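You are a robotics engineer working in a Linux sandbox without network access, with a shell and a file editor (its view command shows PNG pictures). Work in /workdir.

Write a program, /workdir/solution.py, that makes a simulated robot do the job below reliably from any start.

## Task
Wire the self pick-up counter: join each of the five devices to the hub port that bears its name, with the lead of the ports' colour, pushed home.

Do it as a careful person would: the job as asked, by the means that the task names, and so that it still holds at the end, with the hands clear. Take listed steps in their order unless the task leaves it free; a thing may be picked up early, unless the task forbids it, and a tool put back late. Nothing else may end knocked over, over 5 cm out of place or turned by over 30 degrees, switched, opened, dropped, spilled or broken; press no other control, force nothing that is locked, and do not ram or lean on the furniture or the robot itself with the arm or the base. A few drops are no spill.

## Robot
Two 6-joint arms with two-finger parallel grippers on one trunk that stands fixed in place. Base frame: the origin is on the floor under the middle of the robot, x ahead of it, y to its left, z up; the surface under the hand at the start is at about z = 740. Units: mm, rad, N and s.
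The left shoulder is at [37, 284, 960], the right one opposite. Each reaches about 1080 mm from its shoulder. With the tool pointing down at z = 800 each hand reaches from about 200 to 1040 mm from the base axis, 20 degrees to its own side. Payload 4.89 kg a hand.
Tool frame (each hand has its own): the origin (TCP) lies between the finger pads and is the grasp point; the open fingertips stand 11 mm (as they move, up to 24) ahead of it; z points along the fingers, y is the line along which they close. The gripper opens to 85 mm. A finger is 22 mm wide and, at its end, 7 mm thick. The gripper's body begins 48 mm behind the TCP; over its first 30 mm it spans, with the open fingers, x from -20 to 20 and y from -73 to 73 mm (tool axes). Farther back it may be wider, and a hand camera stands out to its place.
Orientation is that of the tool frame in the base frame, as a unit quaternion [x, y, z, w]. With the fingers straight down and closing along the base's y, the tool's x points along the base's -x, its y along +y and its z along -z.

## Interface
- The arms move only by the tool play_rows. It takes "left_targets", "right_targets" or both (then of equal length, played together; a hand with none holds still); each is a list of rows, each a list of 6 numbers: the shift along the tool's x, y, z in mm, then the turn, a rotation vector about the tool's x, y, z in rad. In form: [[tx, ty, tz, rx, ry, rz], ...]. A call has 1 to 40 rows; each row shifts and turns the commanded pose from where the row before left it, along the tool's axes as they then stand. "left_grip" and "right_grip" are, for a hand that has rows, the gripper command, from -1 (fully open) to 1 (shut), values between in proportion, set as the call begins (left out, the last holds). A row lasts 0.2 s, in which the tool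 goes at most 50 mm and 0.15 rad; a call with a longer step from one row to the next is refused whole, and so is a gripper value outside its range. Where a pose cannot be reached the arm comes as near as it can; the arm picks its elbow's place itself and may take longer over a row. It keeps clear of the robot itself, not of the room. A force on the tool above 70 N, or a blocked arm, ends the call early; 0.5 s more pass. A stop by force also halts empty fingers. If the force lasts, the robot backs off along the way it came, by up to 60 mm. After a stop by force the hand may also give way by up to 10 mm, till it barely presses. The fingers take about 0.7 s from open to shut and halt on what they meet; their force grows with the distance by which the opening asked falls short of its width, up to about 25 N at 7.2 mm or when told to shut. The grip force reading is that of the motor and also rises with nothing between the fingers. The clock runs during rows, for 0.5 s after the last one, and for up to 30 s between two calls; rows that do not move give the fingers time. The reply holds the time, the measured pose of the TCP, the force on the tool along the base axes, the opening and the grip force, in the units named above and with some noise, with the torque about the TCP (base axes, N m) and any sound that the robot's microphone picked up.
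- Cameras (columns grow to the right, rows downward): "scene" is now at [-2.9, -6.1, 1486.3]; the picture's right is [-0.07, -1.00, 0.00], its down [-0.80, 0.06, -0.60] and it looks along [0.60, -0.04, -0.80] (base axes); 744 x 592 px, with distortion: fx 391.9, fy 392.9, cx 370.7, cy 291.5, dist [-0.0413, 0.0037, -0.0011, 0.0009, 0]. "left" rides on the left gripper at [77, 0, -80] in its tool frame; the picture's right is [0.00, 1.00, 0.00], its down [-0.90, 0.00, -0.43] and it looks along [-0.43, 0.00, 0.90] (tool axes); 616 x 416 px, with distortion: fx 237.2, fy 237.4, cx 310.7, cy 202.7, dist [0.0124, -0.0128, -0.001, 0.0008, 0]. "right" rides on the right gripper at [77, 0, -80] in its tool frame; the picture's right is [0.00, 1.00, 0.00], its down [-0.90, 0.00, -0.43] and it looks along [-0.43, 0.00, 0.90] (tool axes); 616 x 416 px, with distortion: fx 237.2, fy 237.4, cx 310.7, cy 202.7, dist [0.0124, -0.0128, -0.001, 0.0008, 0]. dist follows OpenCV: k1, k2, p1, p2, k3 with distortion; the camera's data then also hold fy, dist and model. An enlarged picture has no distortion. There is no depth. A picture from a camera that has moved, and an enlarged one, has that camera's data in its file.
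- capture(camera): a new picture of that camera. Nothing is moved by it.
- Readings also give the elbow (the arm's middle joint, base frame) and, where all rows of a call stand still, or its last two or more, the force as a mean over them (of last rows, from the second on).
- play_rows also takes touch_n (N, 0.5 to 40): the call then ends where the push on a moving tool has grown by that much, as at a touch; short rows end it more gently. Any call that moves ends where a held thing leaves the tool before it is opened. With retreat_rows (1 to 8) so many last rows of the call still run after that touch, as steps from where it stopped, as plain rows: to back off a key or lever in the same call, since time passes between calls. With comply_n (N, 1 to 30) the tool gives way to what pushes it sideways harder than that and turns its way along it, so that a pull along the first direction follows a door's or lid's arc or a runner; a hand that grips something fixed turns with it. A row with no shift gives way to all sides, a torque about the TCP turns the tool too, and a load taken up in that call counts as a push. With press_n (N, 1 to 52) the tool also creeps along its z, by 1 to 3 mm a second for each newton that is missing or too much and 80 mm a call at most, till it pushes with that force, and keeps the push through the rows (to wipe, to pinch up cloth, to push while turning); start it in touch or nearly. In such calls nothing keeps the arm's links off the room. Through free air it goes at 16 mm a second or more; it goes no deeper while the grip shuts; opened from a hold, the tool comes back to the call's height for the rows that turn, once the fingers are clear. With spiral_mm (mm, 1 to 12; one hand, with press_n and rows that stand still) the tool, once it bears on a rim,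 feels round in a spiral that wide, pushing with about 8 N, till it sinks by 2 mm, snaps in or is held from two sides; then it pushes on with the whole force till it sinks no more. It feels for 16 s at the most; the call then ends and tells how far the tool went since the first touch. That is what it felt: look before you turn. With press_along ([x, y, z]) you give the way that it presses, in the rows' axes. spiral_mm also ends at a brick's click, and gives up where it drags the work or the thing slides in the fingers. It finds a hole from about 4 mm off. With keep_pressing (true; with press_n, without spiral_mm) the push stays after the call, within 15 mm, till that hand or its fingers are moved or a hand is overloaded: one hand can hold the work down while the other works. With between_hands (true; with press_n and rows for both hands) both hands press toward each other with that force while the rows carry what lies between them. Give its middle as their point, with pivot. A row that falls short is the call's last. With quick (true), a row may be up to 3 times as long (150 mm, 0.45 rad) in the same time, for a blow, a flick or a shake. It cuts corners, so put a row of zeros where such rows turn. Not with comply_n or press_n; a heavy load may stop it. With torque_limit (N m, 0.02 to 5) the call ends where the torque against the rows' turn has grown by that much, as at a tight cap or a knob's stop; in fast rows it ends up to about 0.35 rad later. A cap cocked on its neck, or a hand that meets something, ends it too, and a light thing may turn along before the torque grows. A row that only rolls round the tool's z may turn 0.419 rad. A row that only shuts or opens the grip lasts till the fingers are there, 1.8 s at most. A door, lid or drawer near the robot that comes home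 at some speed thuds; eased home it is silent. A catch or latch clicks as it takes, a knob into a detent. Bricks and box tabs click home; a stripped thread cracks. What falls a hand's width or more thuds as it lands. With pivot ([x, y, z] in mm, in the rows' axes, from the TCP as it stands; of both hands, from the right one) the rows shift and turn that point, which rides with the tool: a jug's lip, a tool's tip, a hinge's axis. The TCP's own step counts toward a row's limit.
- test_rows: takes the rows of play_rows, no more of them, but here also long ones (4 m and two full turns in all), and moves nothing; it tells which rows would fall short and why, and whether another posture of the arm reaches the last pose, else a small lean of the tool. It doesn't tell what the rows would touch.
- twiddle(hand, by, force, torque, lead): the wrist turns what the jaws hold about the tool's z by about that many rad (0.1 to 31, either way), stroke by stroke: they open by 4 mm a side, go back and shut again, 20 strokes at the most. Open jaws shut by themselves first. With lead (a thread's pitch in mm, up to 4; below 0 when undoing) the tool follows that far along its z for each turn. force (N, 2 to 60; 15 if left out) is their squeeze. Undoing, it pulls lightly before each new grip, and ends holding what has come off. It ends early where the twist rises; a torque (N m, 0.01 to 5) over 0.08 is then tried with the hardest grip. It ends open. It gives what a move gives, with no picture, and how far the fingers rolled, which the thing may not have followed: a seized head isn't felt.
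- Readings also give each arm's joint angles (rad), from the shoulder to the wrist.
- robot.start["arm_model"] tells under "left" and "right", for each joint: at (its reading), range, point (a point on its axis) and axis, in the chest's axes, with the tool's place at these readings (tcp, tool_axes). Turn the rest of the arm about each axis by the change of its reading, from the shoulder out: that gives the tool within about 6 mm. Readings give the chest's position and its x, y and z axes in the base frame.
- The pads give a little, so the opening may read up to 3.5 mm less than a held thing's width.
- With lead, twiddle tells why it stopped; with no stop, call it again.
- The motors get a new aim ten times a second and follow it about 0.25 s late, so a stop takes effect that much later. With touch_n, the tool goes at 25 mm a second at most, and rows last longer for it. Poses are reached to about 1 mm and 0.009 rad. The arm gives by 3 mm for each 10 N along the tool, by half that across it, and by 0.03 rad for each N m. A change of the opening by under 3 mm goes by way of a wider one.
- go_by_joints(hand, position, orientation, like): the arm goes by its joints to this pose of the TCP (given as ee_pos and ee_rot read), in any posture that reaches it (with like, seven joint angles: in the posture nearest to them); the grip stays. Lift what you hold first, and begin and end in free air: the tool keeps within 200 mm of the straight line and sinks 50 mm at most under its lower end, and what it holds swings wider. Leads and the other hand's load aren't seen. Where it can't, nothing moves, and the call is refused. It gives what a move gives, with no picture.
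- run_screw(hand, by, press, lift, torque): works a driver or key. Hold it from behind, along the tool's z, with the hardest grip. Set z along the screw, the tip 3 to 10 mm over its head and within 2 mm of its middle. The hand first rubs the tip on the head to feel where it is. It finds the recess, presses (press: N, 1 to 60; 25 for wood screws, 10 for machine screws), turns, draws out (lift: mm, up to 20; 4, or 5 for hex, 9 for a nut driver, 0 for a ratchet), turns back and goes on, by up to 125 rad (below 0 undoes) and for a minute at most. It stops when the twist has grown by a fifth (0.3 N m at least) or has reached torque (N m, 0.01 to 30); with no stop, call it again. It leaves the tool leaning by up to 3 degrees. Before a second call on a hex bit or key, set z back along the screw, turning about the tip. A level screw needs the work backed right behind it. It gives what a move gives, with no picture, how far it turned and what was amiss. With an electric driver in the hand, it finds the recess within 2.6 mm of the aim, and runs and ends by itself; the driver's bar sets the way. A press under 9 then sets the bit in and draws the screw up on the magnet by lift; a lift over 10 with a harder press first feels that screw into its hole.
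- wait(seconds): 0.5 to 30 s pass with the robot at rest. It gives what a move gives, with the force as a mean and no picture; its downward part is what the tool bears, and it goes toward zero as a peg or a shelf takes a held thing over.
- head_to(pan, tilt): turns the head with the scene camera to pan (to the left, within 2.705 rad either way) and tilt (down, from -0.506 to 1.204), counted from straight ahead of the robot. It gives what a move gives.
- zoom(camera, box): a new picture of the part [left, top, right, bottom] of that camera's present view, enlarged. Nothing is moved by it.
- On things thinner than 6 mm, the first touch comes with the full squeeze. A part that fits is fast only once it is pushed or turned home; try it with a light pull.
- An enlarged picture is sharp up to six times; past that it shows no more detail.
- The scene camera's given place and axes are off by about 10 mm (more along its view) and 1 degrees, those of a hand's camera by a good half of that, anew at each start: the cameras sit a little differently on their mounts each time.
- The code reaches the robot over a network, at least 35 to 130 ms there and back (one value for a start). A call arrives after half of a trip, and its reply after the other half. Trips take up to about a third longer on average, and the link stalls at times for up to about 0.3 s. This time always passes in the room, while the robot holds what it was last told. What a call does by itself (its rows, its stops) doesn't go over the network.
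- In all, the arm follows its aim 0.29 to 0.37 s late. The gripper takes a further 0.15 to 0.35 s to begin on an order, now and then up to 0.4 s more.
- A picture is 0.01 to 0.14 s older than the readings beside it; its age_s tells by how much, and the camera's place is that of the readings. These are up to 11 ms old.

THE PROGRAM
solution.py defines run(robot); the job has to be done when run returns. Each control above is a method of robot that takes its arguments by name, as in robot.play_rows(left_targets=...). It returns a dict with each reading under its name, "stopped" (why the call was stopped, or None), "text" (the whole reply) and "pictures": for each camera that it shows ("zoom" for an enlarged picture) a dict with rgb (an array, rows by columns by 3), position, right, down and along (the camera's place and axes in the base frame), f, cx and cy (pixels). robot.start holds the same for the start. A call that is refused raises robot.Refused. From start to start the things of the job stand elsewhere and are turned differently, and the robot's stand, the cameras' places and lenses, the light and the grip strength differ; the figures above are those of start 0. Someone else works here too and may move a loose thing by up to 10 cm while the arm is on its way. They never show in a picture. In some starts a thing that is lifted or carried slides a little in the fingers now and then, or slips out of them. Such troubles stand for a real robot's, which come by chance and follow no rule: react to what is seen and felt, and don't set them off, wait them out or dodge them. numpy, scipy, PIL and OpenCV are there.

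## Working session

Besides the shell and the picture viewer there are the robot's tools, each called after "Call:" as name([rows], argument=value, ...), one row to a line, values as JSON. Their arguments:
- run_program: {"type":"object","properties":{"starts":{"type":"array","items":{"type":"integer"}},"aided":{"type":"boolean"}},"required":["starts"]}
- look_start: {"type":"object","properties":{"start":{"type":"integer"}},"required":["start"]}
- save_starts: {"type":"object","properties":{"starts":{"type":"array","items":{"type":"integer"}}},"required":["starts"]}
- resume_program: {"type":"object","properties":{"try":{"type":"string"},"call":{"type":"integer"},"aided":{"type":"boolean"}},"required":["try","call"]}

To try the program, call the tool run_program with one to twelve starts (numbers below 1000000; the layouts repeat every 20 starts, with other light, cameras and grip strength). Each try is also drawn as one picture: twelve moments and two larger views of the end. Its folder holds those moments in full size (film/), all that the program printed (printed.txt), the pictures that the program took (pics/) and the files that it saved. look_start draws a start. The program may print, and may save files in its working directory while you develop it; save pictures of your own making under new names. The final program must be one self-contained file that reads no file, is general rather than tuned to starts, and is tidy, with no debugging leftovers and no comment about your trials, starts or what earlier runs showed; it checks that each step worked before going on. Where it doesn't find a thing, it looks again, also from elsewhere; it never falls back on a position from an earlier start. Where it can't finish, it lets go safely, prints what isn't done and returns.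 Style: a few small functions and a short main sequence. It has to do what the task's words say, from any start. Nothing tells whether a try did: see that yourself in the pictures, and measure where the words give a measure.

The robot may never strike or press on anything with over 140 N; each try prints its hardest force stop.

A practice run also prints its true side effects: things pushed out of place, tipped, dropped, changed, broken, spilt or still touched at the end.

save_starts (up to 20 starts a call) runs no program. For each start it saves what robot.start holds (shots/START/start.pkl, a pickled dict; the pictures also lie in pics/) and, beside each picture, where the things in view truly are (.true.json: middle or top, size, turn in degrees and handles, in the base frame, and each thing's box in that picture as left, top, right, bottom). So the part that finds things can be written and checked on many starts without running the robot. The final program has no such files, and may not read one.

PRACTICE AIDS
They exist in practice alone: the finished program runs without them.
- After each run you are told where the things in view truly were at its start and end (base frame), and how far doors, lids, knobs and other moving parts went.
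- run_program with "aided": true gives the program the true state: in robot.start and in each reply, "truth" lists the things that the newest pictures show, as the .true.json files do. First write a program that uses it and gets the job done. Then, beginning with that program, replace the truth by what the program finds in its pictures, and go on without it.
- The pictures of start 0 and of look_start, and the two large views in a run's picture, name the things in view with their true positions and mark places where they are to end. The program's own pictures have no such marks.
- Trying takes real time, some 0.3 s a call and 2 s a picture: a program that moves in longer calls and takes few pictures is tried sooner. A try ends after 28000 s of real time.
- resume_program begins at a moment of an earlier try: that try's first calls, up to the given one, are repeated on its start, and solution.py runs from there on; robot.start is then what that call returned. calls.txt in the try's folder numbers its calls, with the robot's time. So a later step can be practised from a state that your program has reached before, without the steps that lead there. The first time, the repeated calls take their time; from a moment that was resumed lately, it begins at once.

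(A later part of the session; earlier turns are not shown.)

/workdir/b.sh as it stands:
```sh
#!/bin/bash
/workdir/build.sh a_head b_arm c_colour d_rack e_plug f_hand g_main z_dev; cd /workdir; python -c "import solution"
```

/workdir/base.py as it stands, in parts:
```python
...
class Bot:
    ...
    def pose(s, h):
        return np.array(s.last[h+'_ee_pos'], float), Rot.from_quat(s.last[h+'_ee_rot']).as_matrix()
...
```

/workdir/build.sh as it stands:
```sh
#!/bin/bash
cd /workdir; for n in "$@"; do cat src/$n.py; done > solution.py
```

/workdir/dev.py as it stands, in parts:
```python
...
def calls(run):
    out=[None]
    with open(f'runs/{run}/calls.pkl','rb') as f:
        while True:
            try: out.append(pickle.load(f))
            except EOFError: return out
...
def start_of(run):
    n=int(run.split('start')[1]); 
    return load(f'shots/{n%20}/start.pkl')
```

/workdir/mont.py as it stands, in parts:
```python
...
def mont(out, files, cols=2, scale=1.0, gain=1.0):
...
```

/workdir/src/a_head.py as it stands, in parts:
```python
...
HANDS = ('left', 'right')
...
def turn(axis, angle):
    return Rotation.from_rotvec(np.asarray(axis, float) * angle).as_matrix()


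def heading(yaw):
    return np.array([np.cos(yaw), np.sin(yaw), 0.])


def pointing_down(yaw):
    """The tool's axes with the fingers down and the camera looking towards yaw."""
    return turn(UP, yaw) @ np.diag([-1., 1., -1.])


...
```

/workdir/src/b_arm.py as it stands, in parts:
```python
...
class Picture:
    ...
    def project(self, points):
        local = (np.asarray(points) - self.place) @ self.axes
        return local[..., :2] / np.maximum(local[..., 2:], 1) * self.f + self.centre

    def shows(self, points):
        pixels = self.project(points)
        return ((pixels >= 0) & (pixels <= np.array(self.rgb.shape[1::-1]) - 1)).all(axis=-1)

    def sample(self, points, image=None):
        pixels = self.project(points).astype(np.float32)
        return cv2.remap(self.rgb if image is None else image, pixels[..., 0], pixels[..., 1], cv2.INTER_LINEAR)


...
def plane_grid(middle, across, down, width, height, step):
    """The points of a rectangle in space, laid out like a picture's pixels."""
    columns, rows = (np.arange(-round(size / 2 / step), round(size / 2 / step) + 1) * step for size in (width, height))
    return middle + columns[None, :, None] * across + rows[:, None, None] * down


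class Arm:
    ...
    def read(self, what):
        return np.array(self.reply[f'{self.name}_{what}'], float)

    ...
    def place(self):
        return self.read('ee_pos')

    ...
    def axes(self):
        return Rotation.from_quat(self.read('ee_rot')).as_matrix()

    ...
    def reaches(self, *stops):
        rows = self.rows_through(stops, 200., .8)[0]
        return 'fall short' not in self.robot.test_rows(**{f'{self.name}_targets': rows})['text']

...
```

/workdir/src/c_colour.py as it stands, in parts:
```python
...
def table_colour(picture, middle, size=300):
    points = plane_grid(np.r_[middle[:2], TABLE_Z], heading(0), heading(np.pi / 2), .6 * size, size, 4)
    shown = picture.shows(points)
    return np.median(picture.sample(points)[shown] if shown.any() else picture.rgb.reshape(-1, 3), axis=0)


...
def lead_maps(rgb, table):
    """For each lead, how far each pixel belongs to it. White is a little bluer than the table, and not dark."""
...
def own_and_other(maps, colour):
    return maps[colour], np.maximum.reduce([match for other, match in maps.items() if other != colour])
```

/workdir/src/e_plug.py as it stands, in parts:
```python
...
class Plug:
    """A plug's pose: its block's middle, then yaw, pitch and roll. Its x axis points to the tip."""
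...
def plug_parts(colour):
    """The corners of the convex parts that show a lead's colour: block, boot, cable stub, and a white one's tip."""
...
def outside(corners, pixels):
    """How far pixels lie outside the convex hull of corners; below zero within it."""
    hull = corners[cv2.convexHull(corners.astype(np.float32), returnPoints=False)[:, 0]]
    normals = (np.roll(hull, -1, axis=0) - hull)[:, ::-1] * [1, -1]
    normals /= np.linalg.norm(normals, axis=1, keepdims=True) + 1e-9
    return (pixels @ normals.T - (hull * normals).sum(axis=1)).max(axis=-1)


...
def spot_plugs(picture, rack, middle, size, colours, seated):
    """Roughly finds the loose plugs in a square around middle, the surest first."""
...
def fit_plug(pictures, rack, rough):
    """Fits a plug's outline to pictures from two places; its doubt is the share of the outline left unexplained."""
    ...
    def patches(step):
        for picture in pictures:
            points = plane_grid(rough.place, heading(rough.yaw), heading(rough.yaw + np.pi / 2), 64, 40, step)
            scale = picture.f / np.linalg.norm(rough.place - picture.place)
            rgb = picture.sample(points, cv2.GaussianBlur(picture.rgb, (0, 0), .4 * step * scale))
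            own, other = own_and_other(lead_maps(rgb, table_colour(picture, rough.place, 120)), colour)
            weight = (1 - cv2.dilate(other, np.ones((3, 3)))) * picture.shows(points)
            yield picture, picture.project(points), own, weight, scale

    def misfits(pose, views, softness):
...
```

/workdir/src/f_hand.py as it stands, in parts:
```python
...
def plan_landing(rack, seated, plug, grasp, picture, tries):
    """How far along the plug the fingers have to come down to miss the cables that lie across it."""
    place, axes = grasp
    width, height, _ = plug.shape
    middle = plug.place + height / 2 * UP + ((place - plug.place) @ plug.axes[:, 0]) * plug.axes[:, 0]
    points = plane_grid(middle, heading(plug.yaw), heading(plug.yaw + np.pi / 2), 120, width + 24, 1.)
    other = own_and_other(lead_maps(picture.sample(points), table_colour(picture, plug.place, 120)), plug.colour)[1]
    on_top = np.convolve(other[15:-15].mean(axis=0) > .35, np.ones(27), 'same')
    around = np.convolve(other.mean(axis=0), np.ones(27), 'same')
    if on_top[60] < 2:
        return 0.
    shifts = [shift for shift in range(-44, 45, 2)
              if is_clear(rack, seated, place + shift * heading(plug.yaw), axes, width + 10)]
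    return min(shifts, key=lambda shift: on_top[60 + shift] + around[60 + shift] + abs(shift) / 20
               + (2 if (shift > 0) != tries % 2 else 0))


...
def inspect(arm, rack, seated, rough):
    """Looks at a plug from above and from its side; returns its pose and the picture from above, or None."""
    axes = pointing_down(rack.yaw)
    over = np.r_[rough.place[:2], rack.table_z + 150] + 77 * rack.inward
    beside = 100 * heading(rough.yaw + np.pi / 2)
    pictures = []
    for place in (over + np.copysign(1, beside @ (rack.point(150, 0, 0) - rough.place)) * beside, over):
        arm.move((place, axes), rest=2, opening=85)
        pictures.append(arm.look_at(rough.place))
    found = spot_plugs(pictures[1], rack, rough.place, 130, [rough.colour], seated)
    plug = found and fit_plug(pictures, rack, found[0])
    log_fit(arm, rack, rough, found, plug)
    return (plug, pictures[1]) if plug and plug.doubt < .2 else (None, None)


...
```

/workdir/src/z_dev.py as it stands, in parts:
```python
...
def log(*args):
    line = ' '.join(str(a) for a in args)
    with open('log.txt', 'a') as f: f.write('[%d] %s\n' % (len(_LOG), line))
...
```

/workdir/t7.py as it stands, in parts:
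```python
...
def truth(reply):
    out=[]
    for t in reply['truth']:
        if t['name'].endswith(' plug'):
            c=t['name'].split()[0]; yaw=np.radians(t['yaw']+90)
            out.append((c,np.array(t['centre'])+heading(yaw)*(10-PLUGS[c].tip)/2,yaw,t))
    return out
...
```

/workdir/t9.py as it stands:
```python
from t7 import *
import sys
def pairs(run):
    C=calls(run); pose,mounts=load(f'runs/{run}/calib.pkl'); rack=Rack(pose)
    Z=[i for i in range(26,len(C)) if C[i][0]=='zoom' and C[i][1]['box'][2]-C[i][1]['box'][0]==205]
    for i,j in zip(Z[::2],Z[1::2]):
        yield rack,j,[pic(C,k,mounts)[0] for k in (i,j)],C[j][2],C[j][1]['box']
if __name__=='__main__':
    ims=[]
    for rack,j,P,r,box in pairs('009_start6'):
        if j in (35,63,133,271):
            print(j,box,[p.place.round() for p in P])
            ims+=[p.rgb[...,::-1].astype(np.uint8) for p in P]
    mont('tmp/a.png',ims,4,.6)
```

View /workdir/tmp/a.png

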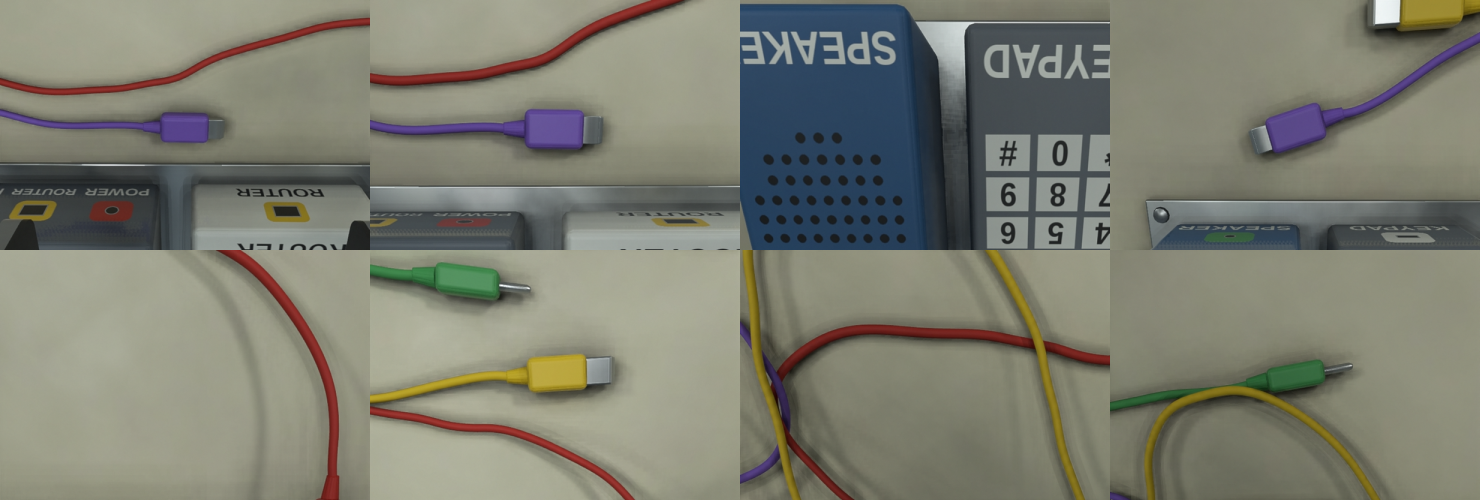

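```bash
cd /workdir && python - <<'E'
s=open('src/f_hand.py').read()
s=s.replace("""    axes = pointing_down(rack.yaw)
    over = np.r_[rough.place[:2], rack.table_z + 150] + 77 * rack.inward
""","""    axes = pointing_down(rough.yaw)
    over = np.r_[rough.place[:2], rack.table_z + 150] + 70 * heading(rough.yaw)
""")
s=s.replace("""    other = own_and_other(lead_maps(picture.sample(points), table_colour(picture, plug.place, 120)), plug.colour)[1]
    on_top = np.convolve(other[15:-15].mean(axis=0) > .35, np.ones(27), 'same')
""","""    own, other = own_and_other(lead_maps(picture.sample(points), table_colour(picture, plug.place, 120)), plug.colour)
    thick = cv2.morphologyEx(np.maximum(own, other), cv2.MORPH_OPEN, np.ones((8, 8)))[np.r_[:9, -9:0]]
    on_top = np.convolve((other[15:-15].mean(axis=0) > .35) | (thick.mean(axis=0) > .1), np.ones(27), 'same')
""")
open('src/f_hand.py','w').write(s)
s=open('src/e_plug.py').read()
s=s.replace("""            weight = (1 - cv2.dilate(other, np.ones((3, 3)))) * picture.shows(points)
            yield picture, picture.project(points), own, weight, scale
""","""            yield picture, picture.project(points), own, 1 - cv2.dilate(other, np.ones((3, 3))), scale
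""")
open('src/e_plug.py','w').write(s)
E
./b.sh
cat > lg.py <<'E'
import sys,re,glob
# condensed view of a run's log
for pat in sys.argv[1:]:
  for f in sorted(glob.glob(f'/workdir/runs/{pat}*/log.txt')):
    print('==',f.split('/')[-2]); line=''
    for l in open(f):
        l=l.rstrip(); n,t=l.split('] ',1); t=re.sub(r'\s+',' ',t).strip().replace('[ ','[').replace(' ]',']')
        if t.startswith('rack'): print(t[:45],t[t.index('good'):]); continue
        if t.startswith('SURVEY'):
            print(line); line=''; last=t; continue
        if t.startswith('before') or 'it sank and bears' in t and t.startswith('STOP'): continue
        t=t.replace("['heard: snap']",'SNAP').replace('doubt ','d').replace(' tries ',' t').replace(' slack ',' s')
        t=re.sub(r"\['heard: snap', 'stopped.*","",t); t=re.sub(r'; the commanded pose.*','',t)
        if t.startswith('PLUG'): t=n+'] '+t[5:]
        if t.startswith(('grip','push','spiral','raked','ploughed')): t=re.sub(r'\] \[[^\]]*\]',']',t,1)
        if t.startswith('grip'): t=t.split(' [')[0]
        line+=t+' | '
    print(line); print(last)
E
```

```text
(no output)
```

Call:
run_program(starts=[0,10], aided=true)

```text
start 0: the program ran to its end; ended at 671 s after 320 calls; force stops 0; side effects: none; picture: runs/010_start0/film.png
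truly, at the start (base frame, mm): red lead middle [512.0, 51.0, 747.0]; red plug middle [557.0, 289.0, 746.0], turned -16.0 degrees; red plug middle [586.0, -165.0, 748.0], turned -138.0 degrees; purple lead middle [542.0, -67.0, 742.0]; purple plug middle [568.0, 161.0, 745.0], turned -9.0 degrees; purple plug middle [510.0, -294.0, 745.0], turned 173.0 degrees; yellow lead middle [513.0, -46.0, 744.0]; yellow plug middle [454.0, 187.0, 746.0], turned 11.0 degrees; yellow plug middle [597.0, -273.0, 746.0], turned -160.0 degrees; green lead middle [535.0, -157.0, 744.0]; green plug middle [489.0, 102.0, 745.0], turned 12.0 degrees; green plug middle [569.0, -418.0, 745.0], turned -171.0 degrees; white lead middle [397.0, 12.0, 742.0]; white plug middle [409.0, 272.0, 745.0], turned -2.0 degrees; white plug middle [387.0, -248.0, 745.0], turned 178.0 degrees; battery middle [511.0, -517.0, 767.0], turned -90.0 degrees
truly, at the end (base frame, mm): red lead middle [512.0, 121.0, 753.0]; red plug middle [612.0, 265.0, 774.0], turned -90.0 degrees; red plug middle [612.0, 63.0, 775.0], turned -90.0 degrees; purple lead middle [518.0, -89.0, 756.0]; purple plug middle [611.0, -68.0, 776.0], turned -92.0 degrees; purple plug middle [612.0, -192.0, 775.0], turned -90.0 degrees; yellow lead middle [491.0, 67.0, 754.0]; yellow plug middle [614.0, 160.0, 775.0], turned -90.0 degrees; yellow plug middle [613.0, 19.0, 775.0], turned -90.0 degrees; green lead middle [487.0, -243.0, 754.0]; green plug middle [614.0, -113.0, 775.0], turned -90.0 degrees; green plug middle [614.0, -366.0, 775.0], turned -91.0 degrees; white lead middle [488.0, -151.0, 756.0]; white plug middle [609.0, -25.0, 776.0], turned -90.0 degrees; white plug middle [610.0, -281.0, 775.0], turned -90.0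 degrees; tag barrel middle [421.0, -621.0, 772.0], turned -90.0 degrees
All five leads are plugged in.
attempts 13

start 10: the program ran to its end; ended at 782 s after 453 calls; force stops 0; side effects: none; picture: runs/010_start10/film.png
truly, at the start (base frame, mm): red lead middle [400.0, 19.0, 743.0]; red plug middle [396.0, 271.0, 746.0], turned 1.0 degrees; red plug middle [405.0, -233.0, 746.0], turned -179.0 degrees; purple lead middle [348.0, -133.0, 742.0]; purple plug middle [370.0, 98.0, 745.0], turned -5.0 degrees; purple plug middle [327.0, -363.0, 745.0], turned 175.0 degrees; yellow lead middle [419.0, -96.0, 743.0]; yellow plug middle [429.0, 147.0, 746.0], turned -3.0 degrees; yellow plug middle [408.0, -339.0, 746.0], turned 178.0 degrees; green lead middle [263.0, -38.0, 742.0]; green plug middle [267.0, 227.0, 745.0], turned -1.0 degrees; green plug middle [259.0, -301.0, 745.0], turned 179.0 degrees; white lead middle [251.0, 42.0, 742.0]; white plug middle [258.0, 302.0, 745.0], turned -1.0 degrees; white plug middle [246.0, -218.0, 745.0], turned 179.0 degrees
truly, at the end (base frame, mm): red lead middle [381.0, 92.0, 765.0]; red plug middle [461.0, 263.0, 775.0], turned -85.0 degrees; red plug middle [461.0, 62.0, 775.0], turned -86.0 degrees; purple lead middle [350.0, -110.0, 756.0]; purple plug middle [461.0, -69.0, 775.0], turned -90.0 degrees; purple plug middle [462.0, -192.0, 775.0], turned -90.0 degrees; yellow lead middle [383.0, 44.0, 758.0]; yellow plug middle [463.0, 160.0, 775.0], turned -90.0 degrees; yellow plug middle [454.0, -3.0, 746.0], turned -11.0 degrees; green lead middle [260.0, -150.0, 750.0]; green plug middle [464.0, -113.0, 775.0], turned -90.0 degrees; green plug middle [262.0, -323.0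, 745.0], turned -142.0 degrees; white lead middle [338.0, -153.0, 756.0]; white plug middle [460.0, -25.0, 776.0], turned -90.0 degrees; white plug middle [460.0, -280.0, 775.0], turned -91.0 degrees; battery middle [361.0, -621.0, 767.0], turned -90.0 degrees
Not plugged in: yellow (port 4 from the left), green (port 10 from the left)
attempts 28
```

```bash
cd /workdir && python lg.py 010
```

```text
== 010_start0
rack [626.1118 -25.0821 774.7016 0.001] [arra good 17 34 [0.21 0.51 0.57]

[31] green [57. -390.] t0 s35 right 9 | fit [57.5 -390.2] z4.9 ypr [-80. 1. 4.] d0.05/0.107 | err [-0.7 0.4 -0.4] yaw 1 tilt 90 [740.0, 751.0] | down 0.0 [-0.2 0.1 -0.5] [0.4 -0.1 0.1] | grip 11.4 | push [-0.1 0.3 -1.3] SNAP | 
[51] green [129. 95.] t0 s0 right 6 | fit [129.2 95.7] z4.9 ypr [94. 1. -3.] d0.06/0.057 | err [-0.5 0.3 -0.4] yaw 0 tilt 90 [740.0, 751.0] | down 0.0 [2.3 0.5 1.2] [1.4 -2. 8.6] | grip 12.3 | push [-19.5 1.2 -1.4] [] | spiral [-19.3 -1.3 6.4] [] ['chest axes: [[1.0, 0.0, 0.0002], [0.0, 1.0, -0.0001], [-0.0002, 0.0001, 1.0]]', 'head pan, tilt: [-0.073, 0.923]'] | 
[77] red [72. 221.] t0 s0 left 0 | fit [71.9 221.2] z6.0 ypr [65. 2. 3.] d0.22/0.085 | err [0. 0. -0.3] yaw 1 tilt 90 [740.0, 752.0] | down 0.0 [-1.1 0.1 6.4] [0.4 0.7 1.6] | 
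[91] yellow [30. -248.] t0 s238 right 3 | fit [29.8 -247.4] z7.2 ypr [-69. 1. 83.] d0.17/0.066 | err [-0. 0.1 0.9] yaw 0 tilt 90 [740.0, 753.0] | rake [0.3 2. -0.1] [-0.6 0. -0.1] | raked [-73.9 1.9 1.] | fit [107.8 -255.1] z6.7 ypr [-99. 1. 91.] d0.10/0.050 | err [-0.3 0.3 0.4] yaw -1 tilt 90 [740.0, 753.0] | down -44 [-0.8 -1.9 -0.1] [0. -0.8 -0.5] | ploughed [-0.3 -2.9 2.] | grip 14.6 | push [-4. 0.6 -0.5] SNAP | 
[120] yellow [172. 205.] t0 s0 left 1 | fit [171.2 204.1] z6.4 ypr [86. 0. 82.] d0.39/0.079 | err [-0.6 0.2 0.1] yaw -1 tilt 90 [740.0, 753.0] | down 0.0 [-0.4 1.6 -1.2] [-0.6 0.3 0.8] | grip 15.1 | push [-3.9 0.1 0.7] [] | spiral [-2.8 0.4 1.6] [] ['head pan, tilt: [-0.073, 0.923]', 'stopped in row 3 (left hand): it sank and bears again, or is held from two sides | 
[146] red [24. 309.] t0 s14 left 0 | fit [24. 308.5] z6.4 ypr [62. 1. 7.] d0.20/0.125 | err [-0.6 -0.1 0.1] yaw 1 tilt 90 [740.0, 752.0] | rake [0.7 0.7 -0.4] [0.4 -0.2 0.6] | raked [-76. 0.6 1.3] | fit [81.7 318.9] z4.7 ypr [50. 3. 11.] d0.08/0.085 | err [-0.7 0.5 -1.6] yaw 2 tilt 90 [740.0, 752.0] | down 0.0 [0.8 0.2 -0.3] [0.1 0. 0.] | grip 12.0 | push [-0.2 0.4 -1.5] SNAP | 
[174] red [84. -122.] t0 s0 right 2 | fit [84.1 -122.] z5.5 ypr [-44. 3. -2.] d0.11/0.065 | err [0.2 -0.1 -0.8] yaw 0 tilt 89 [740.0, 753.0] | down 0.0 [-0.2 1.4 1.5] [1. -0.8 9.3] | grip 11.9 | push [-11.9 0.5 0.9] [] | spiral [-1.4 0.1 -3.] SNAP  | 
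[196] purple [60. 147.] t0 s163 left 5 | fit [59.1 147.3] z5.2 ypr [77. -0. 20.] d0.08/0.044 | err [-0.3 0.1 -0.1] yaw -1 tilt 90 [740.0, 750.0] | down 0.0 [0.7 -0.4 0.9] [-0.2 -0.2 1.] | grip 17.7 | push [-7.1 -0.3 0.6] [] | spiral [1.7 1.2 3.7] SNAP  | 
[218] purple [129. -266.] t0 s0 right 7 | fit [128.6 -266.1] z5.8 ypr [-93. 1. 20.] d0.11/0.054 | err [-0.2 -0.2 0.5] yaw -1 tilt 90 [740.0, 750.0] | down 0.0 [2.2 -0.8 1.] [-0.5 1.6 4.2] | grip 17.3 | push [-0.8 0.1 0.4] SNAP | 
[238] green [129. 84.] t1 s0 right 6 | fit [128.1 85.] z4.8 ypr [68. 3. 2.] d0.09/0.080 | err [-0.4 0.1 -1.5] yaw 0 tilt 88 [740.0, 752.0] | down 0.0 [-0.8 -0.4 2.2] [-0.5 -0.4 -0.2] | grip 10.7 | push [0.1 0.3 -1.1] SNAP | 
[258] yellow [172. 209.] t1 s0 left 1 | fit [172.4 209.9] z6.2 ypr [64. 0. 82.] d0.39/0.105 | err [0. -0.1 -0.1] yaw 0 tilt 90 [740.0, 753.0] | down 0.0 [-2.4 0.8 -1.9] [-0.2 0.2 -1.] | grip 14.7 | push [-0.6 -0. 0.1] SNAP | 
[278] white [238. -225.] t0 s0 right 8 | fit [239.3 -225.1] z6.1 ypr [-93. -3. 47.] d0.09/0.098 | err [0.4 0.2 0.8] yaw 0 tilt 90 [740.0, 750.0] | down 0.0 [0.6 0.6 -0.] [0.7 -0.4 0.] | grip 14.1 | push [0.4 0.1 1.4] SNAP | 
[298] white [233. 161.] t0 s0 left 4 | fit [233.4 159.7] z8.4 ypr [95. -6. -58.] d0.23/0.133 | err [-1.6 0.5 3.1] yaw 0 tilt 90 [740.0, 750.0] | down 0.0 [1.6 0.5 -1.1] [-0.2 0.2 -0.3] | grip 14.1 | push [-6.7 -0.7 -1.4] [] | spiral [0.3 0.4 6.6] SNAP  | 

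SURVEY [0, 1, 2, 3, 4, 5, 6, 7, 8, 9]
== 010_start10
rack [475.6902 -25.1874 775.2116 -0.0011] [ar good 15 32 [0.18 0.69 1.15]

[31] yellow [46. 172.] t0 s0 left 1 | fit [47.4 170.7] z6.2 ypr [86. 1. 82.] d0.30/0.072 | err [0.1 0.5 0.4] yaw 0 tilt 90 [740.0, 753.0] | down 0.0 [0.8 -0.7 0.2] [-0.2 0.5 0.3] | grip 16.2 | push [-0.1 -0.1 -0.6] SNAP | 
[51] yellow [55. -234.] t0 s0 right 3 | fit [56.2 -233.6] z6.8 ypr [-82. -0. 83.] d0.21/0.069 | err [-0.9 -0.4 1.] yaw 0 tilt 90 [740.0, 753.0] | down 4 [-0.5 -0.4 -0.] [-0.5 -0.2 0.5] | ploughed [0.5 -0.8 -0.] | grip 20.3 | 
[67] red [80. 298.] t0 s2 left 0 | fit [80.4 296.7] z4.8 ypr [90. 2. -3.] d0.16/0.097 | err [-0.4 0.4 -1.] yaw 0 tilt 90 [740.0, 752.0] | down 0.0 [0.1 0. 0.2] [-0.7 0. 0.4] | grip 11.9 | push [0.1 0.2 -1.2] SNAP | 
[87] red [83. -141.] t0 s0 right 2 | fit [81.2 -139.9] z3.8 ypr [-80. 3. 13.] d0.19/0.057 | err [-0.8 1.5 -2.] yaw 2 tilt 90 [740.0, 752.0] | down 0.0 [-0.1 -1.1 -0.4] [1. -0.1 -0.1] | grip 13.2 | push [-7.4 -0.2 -1.8] [] | spiral [-2.5 -4.5 -5.8] [] ['chest axes: [[1.0, 0.0, 0.0002], [0.0, 1.0, 0.0], [-0.0002, 0.0, 1.0]]', 'head pan, tilt: [-0.087, 1.044]'] | 
[113] yellow [18. 79.] t0 s0 left 3 | fit [19.4 80.6] z8.6 ypr [-94. 3. 7.] d0.05/0.238 | err [-4. 0.3 -1.2] yaw -179 tilt 90 [740.0, 759.0] | 
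[123] yellow [18. 77.] t1 s0 left 3 | fit [19.7 80.4] z9.1 ypr [-94. 3. 6.] d0.03/0.244 | err [-3.7 -0.1 -0.7] yaw -179 tilt 90 [740.0, 759.0] | 
[133] red [95. -139.] t1 s0 right 2 | fit [95.3 -137.9] z6.1 ypr [-78. 2. 4.] d0.17/0.103 | err [-1.1 -0.5 0.3] yaw 1 tilt 90 [740.0, 752.0] | down 0.0 [0.3 -0. 0.4] [-0.6 0. -0.3] | grip 11.9 | push [-0.7 0.5 -0.4] SNAP | 
[153] purple [106. 124.] t0 s133 left 5 | fit [107. 122.9] z6.6 ypr [84. -1. -60.] d0.21/0.035 | err [-0.8 1.1 1.8] yaw -1 tilt 90 [740.0, 750.0] | down 0.0 [0.9 -0.5 0.1] [-0.1 0.5 -0.3] | grip 16.5 | push [0.1 0.1 1.1] SNAP | 
[173] purple [148. -315.] t0 s0 right 7 | fit [147.9 -314.2] z5.1 ypr [-83. 0. -27.] d0.07/0.041 | err [-1.4 -0.5 0.3] yaw -1 tilt 90 [740.0, 750.0] | down 0.0 [0.4 0.2 -0.9] [0.9 0.9 -0.6] | grip 16.9 | push [-0.4 0.1 -0.1] SNAP | 
[193] yellow [20. 27.] t2 s0 left 3 | fit [21.2 23.9] z8.1 ypr [-101. -3. -1.] d0.13/0.399 | err [-3.3 0.1 2.3] yaw 179 tilt 90 [740.0, 753.0] | 
[213] green [216. -275.] t0 s0 None None | 
[219] white [230. -195.] t0 s0 right 8 | fit [229.6 -194.6] z6.5 ypr [-92. -2. 47.] d0.03/0.089 | err [-0.4 -0.1 1.7] yaw 0 tilt 90 [740.0, 750.0] | down 0.0 [0.6 -0.3 -0.2] [0. -0.1 -0.4] | grip 13.7 | push [-5.9 -0.1 -1.2] [] | spiral [1.8 0.2 3.1] SNAP  | 
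[241] white [229. 164.] t0 s0 left 4 | fit [230.4 163.1] z6.3 ypr [96. -3. -51.] d0.18/0.124 | err [-0.8 0.4 1.5] yaw 0 tilt 90 [740.0, 750.0] | down 0.0 [-0. 0.4 0.8] [-1.2 -0.5 0.7] | grip 14.1 | push [-5.9 -0.1 -1.6] [] | spiral [1.8 0.2 2.5] SNAP  | 
[263] green [209. 248.] t0 s236 left 6 | fit [210.1 247.4] z4.7 ypr [85. 1. 3.] d0.19/0.097 | err [-0.6 0.8 -0.1] yaw 0 tilt 90 [740.0, 751.0] | down 0.0 [0.2 -0.1 0.6] [0.2 0.4 -0.4] | grip 11.4 | push [0.4 0.4 -1.1] SNAP | 
[289] green [214. -296.] t1 s0 None None | 
[301] green [214. -296.] t2 s0 None None | 
[307] yellow [22. 20.] t3 s0 left 3 | fit [21.1 23.8] z4.8 ypr [-102. 0. -5.] d0.12/0.391 | err [-3.2 0.2 -1.] yaw 179 tilt 90 [740.0, 753.0] | 
[323] green [214. -297.] t3 s0 None None | 
[329] yellow [22. 22.] t4 s0 left 3 | fit [21.5 24.] z6.5 ypr [-102. -1. -4.] d0.14/0.417 | err [-3.4 -0.2 0.7] yaw 179 tilt 90 [740.0, 753.0] | 
[345] green [302. -113.] t0 s0 None None | 
[357] green [214. -297.] t4 s0 None None | 
[363] yellow [22. 22.] t5 s0 left 3 | fit [21.7 24.] z6.5 ypr [-102. -0. -5.] d0.15/0.403 | err [-3.4 -0.3 0.8] yaw 179 tilt 90 [740.0, 753.0] | 
[379] green [306. -149.] t1 s0 None None | 
[391] green [214. -297.] t5 s0 None None | 
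[403] green [306. -126.] t2 s0 None None | 
[415] green [306. -149.] t3 s0 None None | 
[427] green [302. -114.] t4 s0 None None | 
[439] green [306. -149.] t5 s0 None None | 



SURVEY [0, 1, 2, 4, 5, 6, 7, 8] g(214,-297,-50 d0.08) y(20,21,-100 d0.37) g(300,-166,119 d0.49) g(307,-145,110 d0.67)
/workdir/lg.py:15: DeprecationWarning: 'count' is passed as positional argument
  if t.startswith(('grip','push','spiral','raked','ploughed')): t=re.sub(r'\] \[[^\]]*\]',']',t,1)
```

```bash
cd /workdir && sed -i "s/'\]',t,1)/']',t,count=1)/" lg.py && cat > t10.py <<'E'
from t9 import *
def view(run,js,out='tmp/a.png',cols=2):
    ims=[]
    for rack,j,P,r,box in pairs(run):
        if j in js:
            ims.append(np.hstack([p.rgb[::-1,::-1,::-1][60:360,120:500].astype(np.uint8) for p in P]))
            cv2.putText(ims[-1],f'{run} {j}',(4,16),0,.5,(0,255,255),1)
    return ims
if __name__=='__main__':
    C=calls('010_start10')
    for i in range(208,214):
        if C[i][0]=='test_rows': print(list(C[i][1]),C[i][2]['text'][:700])
    mont('tmp/a.png',view('010_start0',(55,81,124,302))+view('010_start10',(55,91,117,311)),2)
E
python t10.py
```

```text
['left_targets'] left hand would fall short: row 5, 6, 7, 8 (row 5: the arm would meet the other arm; short by 64.0 mm and 0.105 rad; another posture of the arm reaches the last pose)
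['right_targets'] right hand would fall short: row 4, 5 (row 4: the arm would meet the robot's body; short by 73.0 mm and 0.0 rad; another posture of the arm reaches the last pose)
['left_targets'] left hand would fall short: row 5, 6, 7 (row 5: the arm would meet the other arm; short by 62.0 mm and 0.087 rad; no clear posture reaches the last pose from here)
```

View /workdir/tmp/a.png

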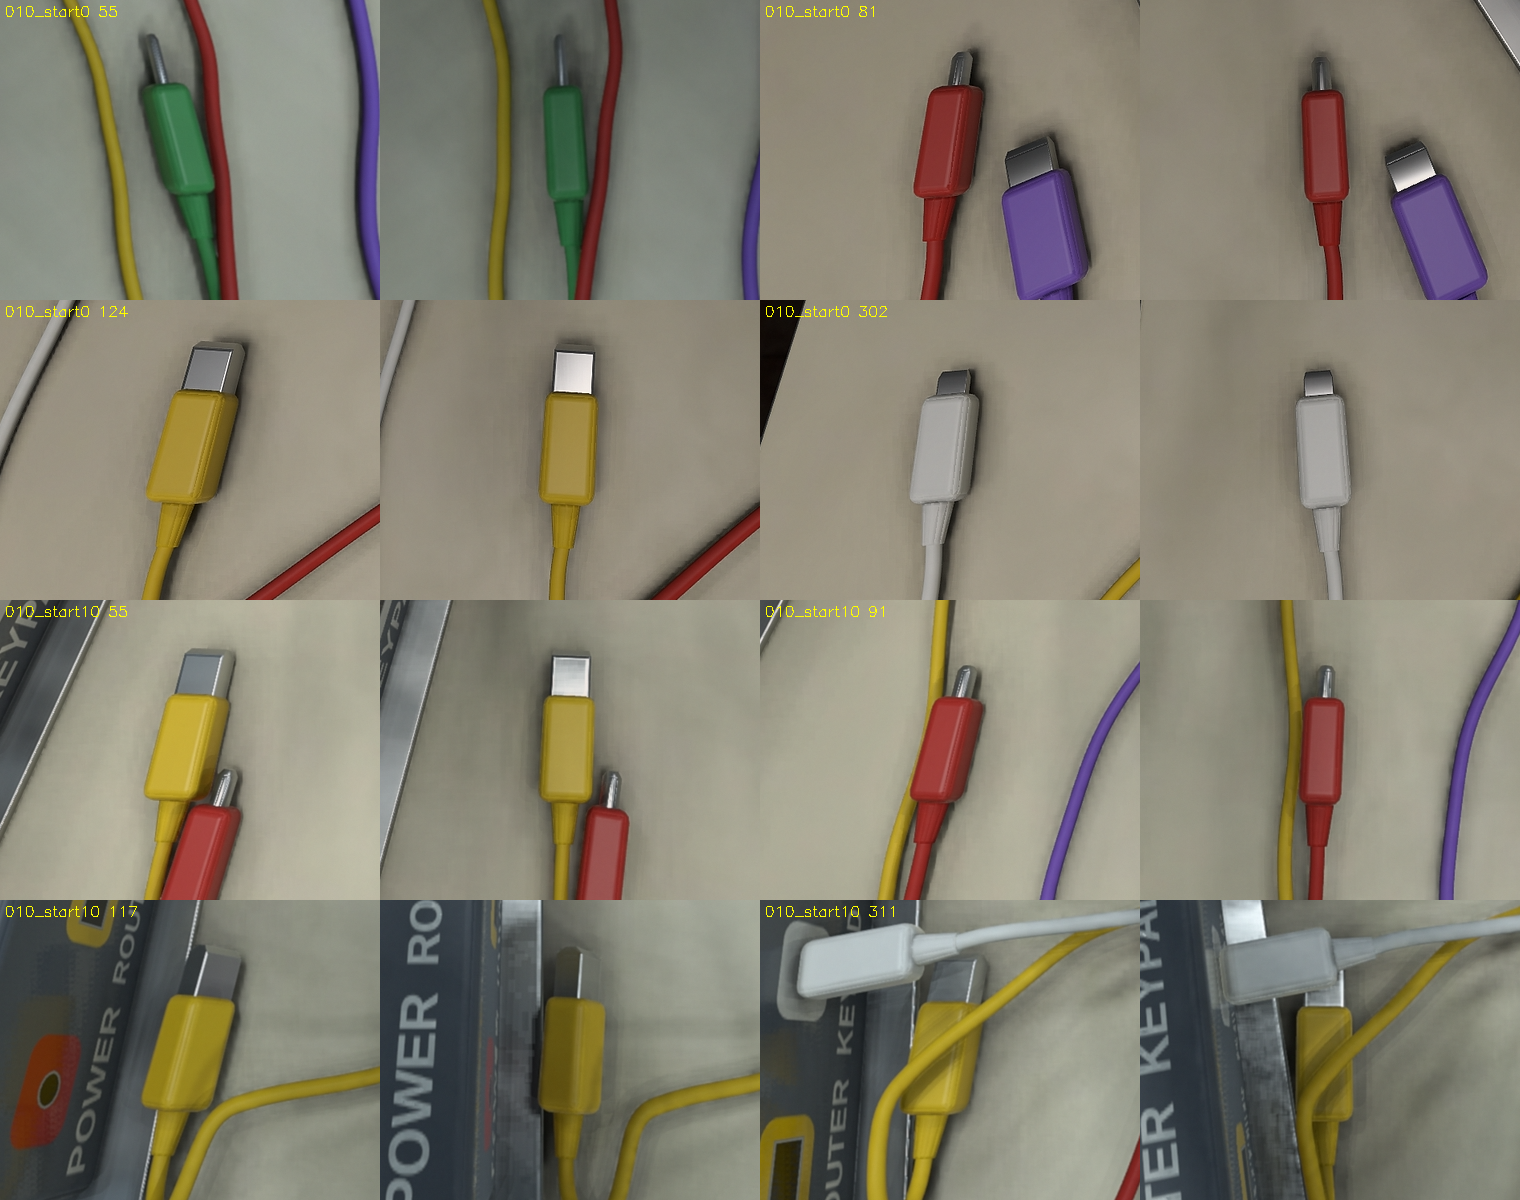

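```bash
cd /workdir && cat > t11.py <<'E'
from t9 import *
ims=[]
for run,js in (('010_start0',(55,124,302,222)),('010_start10',(157,223))):
  for rack,j,P,r,box in pairs(run):
    if j not in js: continue
    T=sorted(truth(r),key=lambda t:np.linalg.norm(t[1][:2]-P[1].place[:2]))[0]
    f=spot_plugs(P[1],rack,T[1],130,[T[0]],[])[0]; q=fit_plug(P,rack,f)
    q=Plug(q.colour,np.r_[q.place[:2],rack.table_z+q.shape.height/2,q.yaw,0,0])
    row=[]
    for p in P:
        pts=plane_grid(q.place,heading(q.yaw),heading(q.yaw+np.pi/2),64,30,1/6); sc=p.f/np.linalg.norm(q.place-p.place)
        rgb=p.sample(pts); own=lead_maps(rgb,table_colour(p,q.place,120))[q.colour]
        d=np.min([outside(p.project(q.place+part@q.axes.T),p.project(pts)) for part in plug_parts(q.colour)],axis=0)/sc
        a=np.clip(rgb[...,::-1]*1.3,0,255).astype(np.uint8); b=(own[...,None]*[200,200,200]).astype(np.uint8)
        a[np.abs(d)<.08]=(255,0,0); b[np.abs(d)<.08]=(0,0,255); row+=[a,b]
    ims.append(np.hstack(row))
cv2.imwrite('tmp/a.png',np.vstack(ims))
# exact command bookkeeping
for run in ('010_start0',):
    C=calls(run); st=start_of(run); cmd={h:(np.array(st[h+'_ee_pos']),Rotation.from_quat(st[h+'_ee_rot']).as_matrix()) for h in HANDS}; E=[]
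    for i in range(1,len(C)):
        if C[i][0]!='play_rows': continue
        kw,r=C[i][1:]; h='left' if 'left_targets' in kw else 'right'; p,R=cmd[h]
        for row in kw[h+'_targets']: p=p+R@row[:3]; R=R@turn(row[3:],1)
        m=np.array(r[h+'_ee_pos']),Rotation.from_quat(r[h+'_ee_rot']).as_matrix()
        if r['stopped'] or 'press_n' in kw: cmd[h]=m; E.append((i,h,None)); continue
        cmd[h]=p,R; E.append((i,h,(m[0]-p).round(1),round(float(np.linalg.norm(kw[h+'_targets'][-1][:3])))))
    print([e[2:] for e in E if e[1]=='left'][:40])
E
python t11.py | sed 's/array//g; s/  */ /g'
```

```text
[(([-1.5, -0.6, 0.1]), 40), (([-1.6, -2.5, -2.1]), 0), (([-0.1, -0.3, -1.7]), 0), (([-1. , -0.5, 0.2]), 0), (([ 0.3, -0.7, 1.7]), 0), (([ 1. , 0.7, -0.2]), 0), (([-2.6, 0.3, -0.6]), 38), (([ 0.9, 1.4, -0.7]), 0), (([-0.3, 1.3, 1.6]), 37), (([-0.6, 0.6, 0.6]), 0), (([-0.8, 0.8, 1.4]), 37), (([-4.1, 0.7, 0.3]), 0), (([0.7, 1.4, 0.9]), 0), (([ 0.6, -0.3, 0.3]), 0), (([-1.6, 0. , -0.5]), 35), (None,), (([-0.9, 0.2, 0.7]), 0), (([-0.3, -1.6, 2.1]), 19), (([-0.1, 0.7, 1.2]), 0), (([3.2, 0.9, 5.8]), 37), (([-0.3, 2.1, 4.8]), 0), (([ 2.9, -0.3, 3.8]), 0), (([ 4.2, -0. , 5.4]), 0), (([ 0.8, -0. , 6.4]), 35), (([0.4, 1.5, 5.1]), 5), (([0.3, 1.4, 5.5]), 0), (([0.7, 0.9, 4.1]), 13), (([ 0.3, -0.6, 2.5]), 21), (([ 0.6, -1.6, 4.4]), 12), (([-0. , -0.6, 4.8]), 0), (None,), (([ 1.1, 0. , -0.3]), 1), (None,), (([0.2, 0. , 0.4]), 4), (([-0. , -0.9, -0.6]), 18), (None,), (([-1.2, 0.3, -0.3]), 0), (([-1.1, 1.1, 0. ]), 0), (([-0.4, 3.2, -0.5]), 18), (([-1.1, 1.5, -0.7]), 0)]
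```

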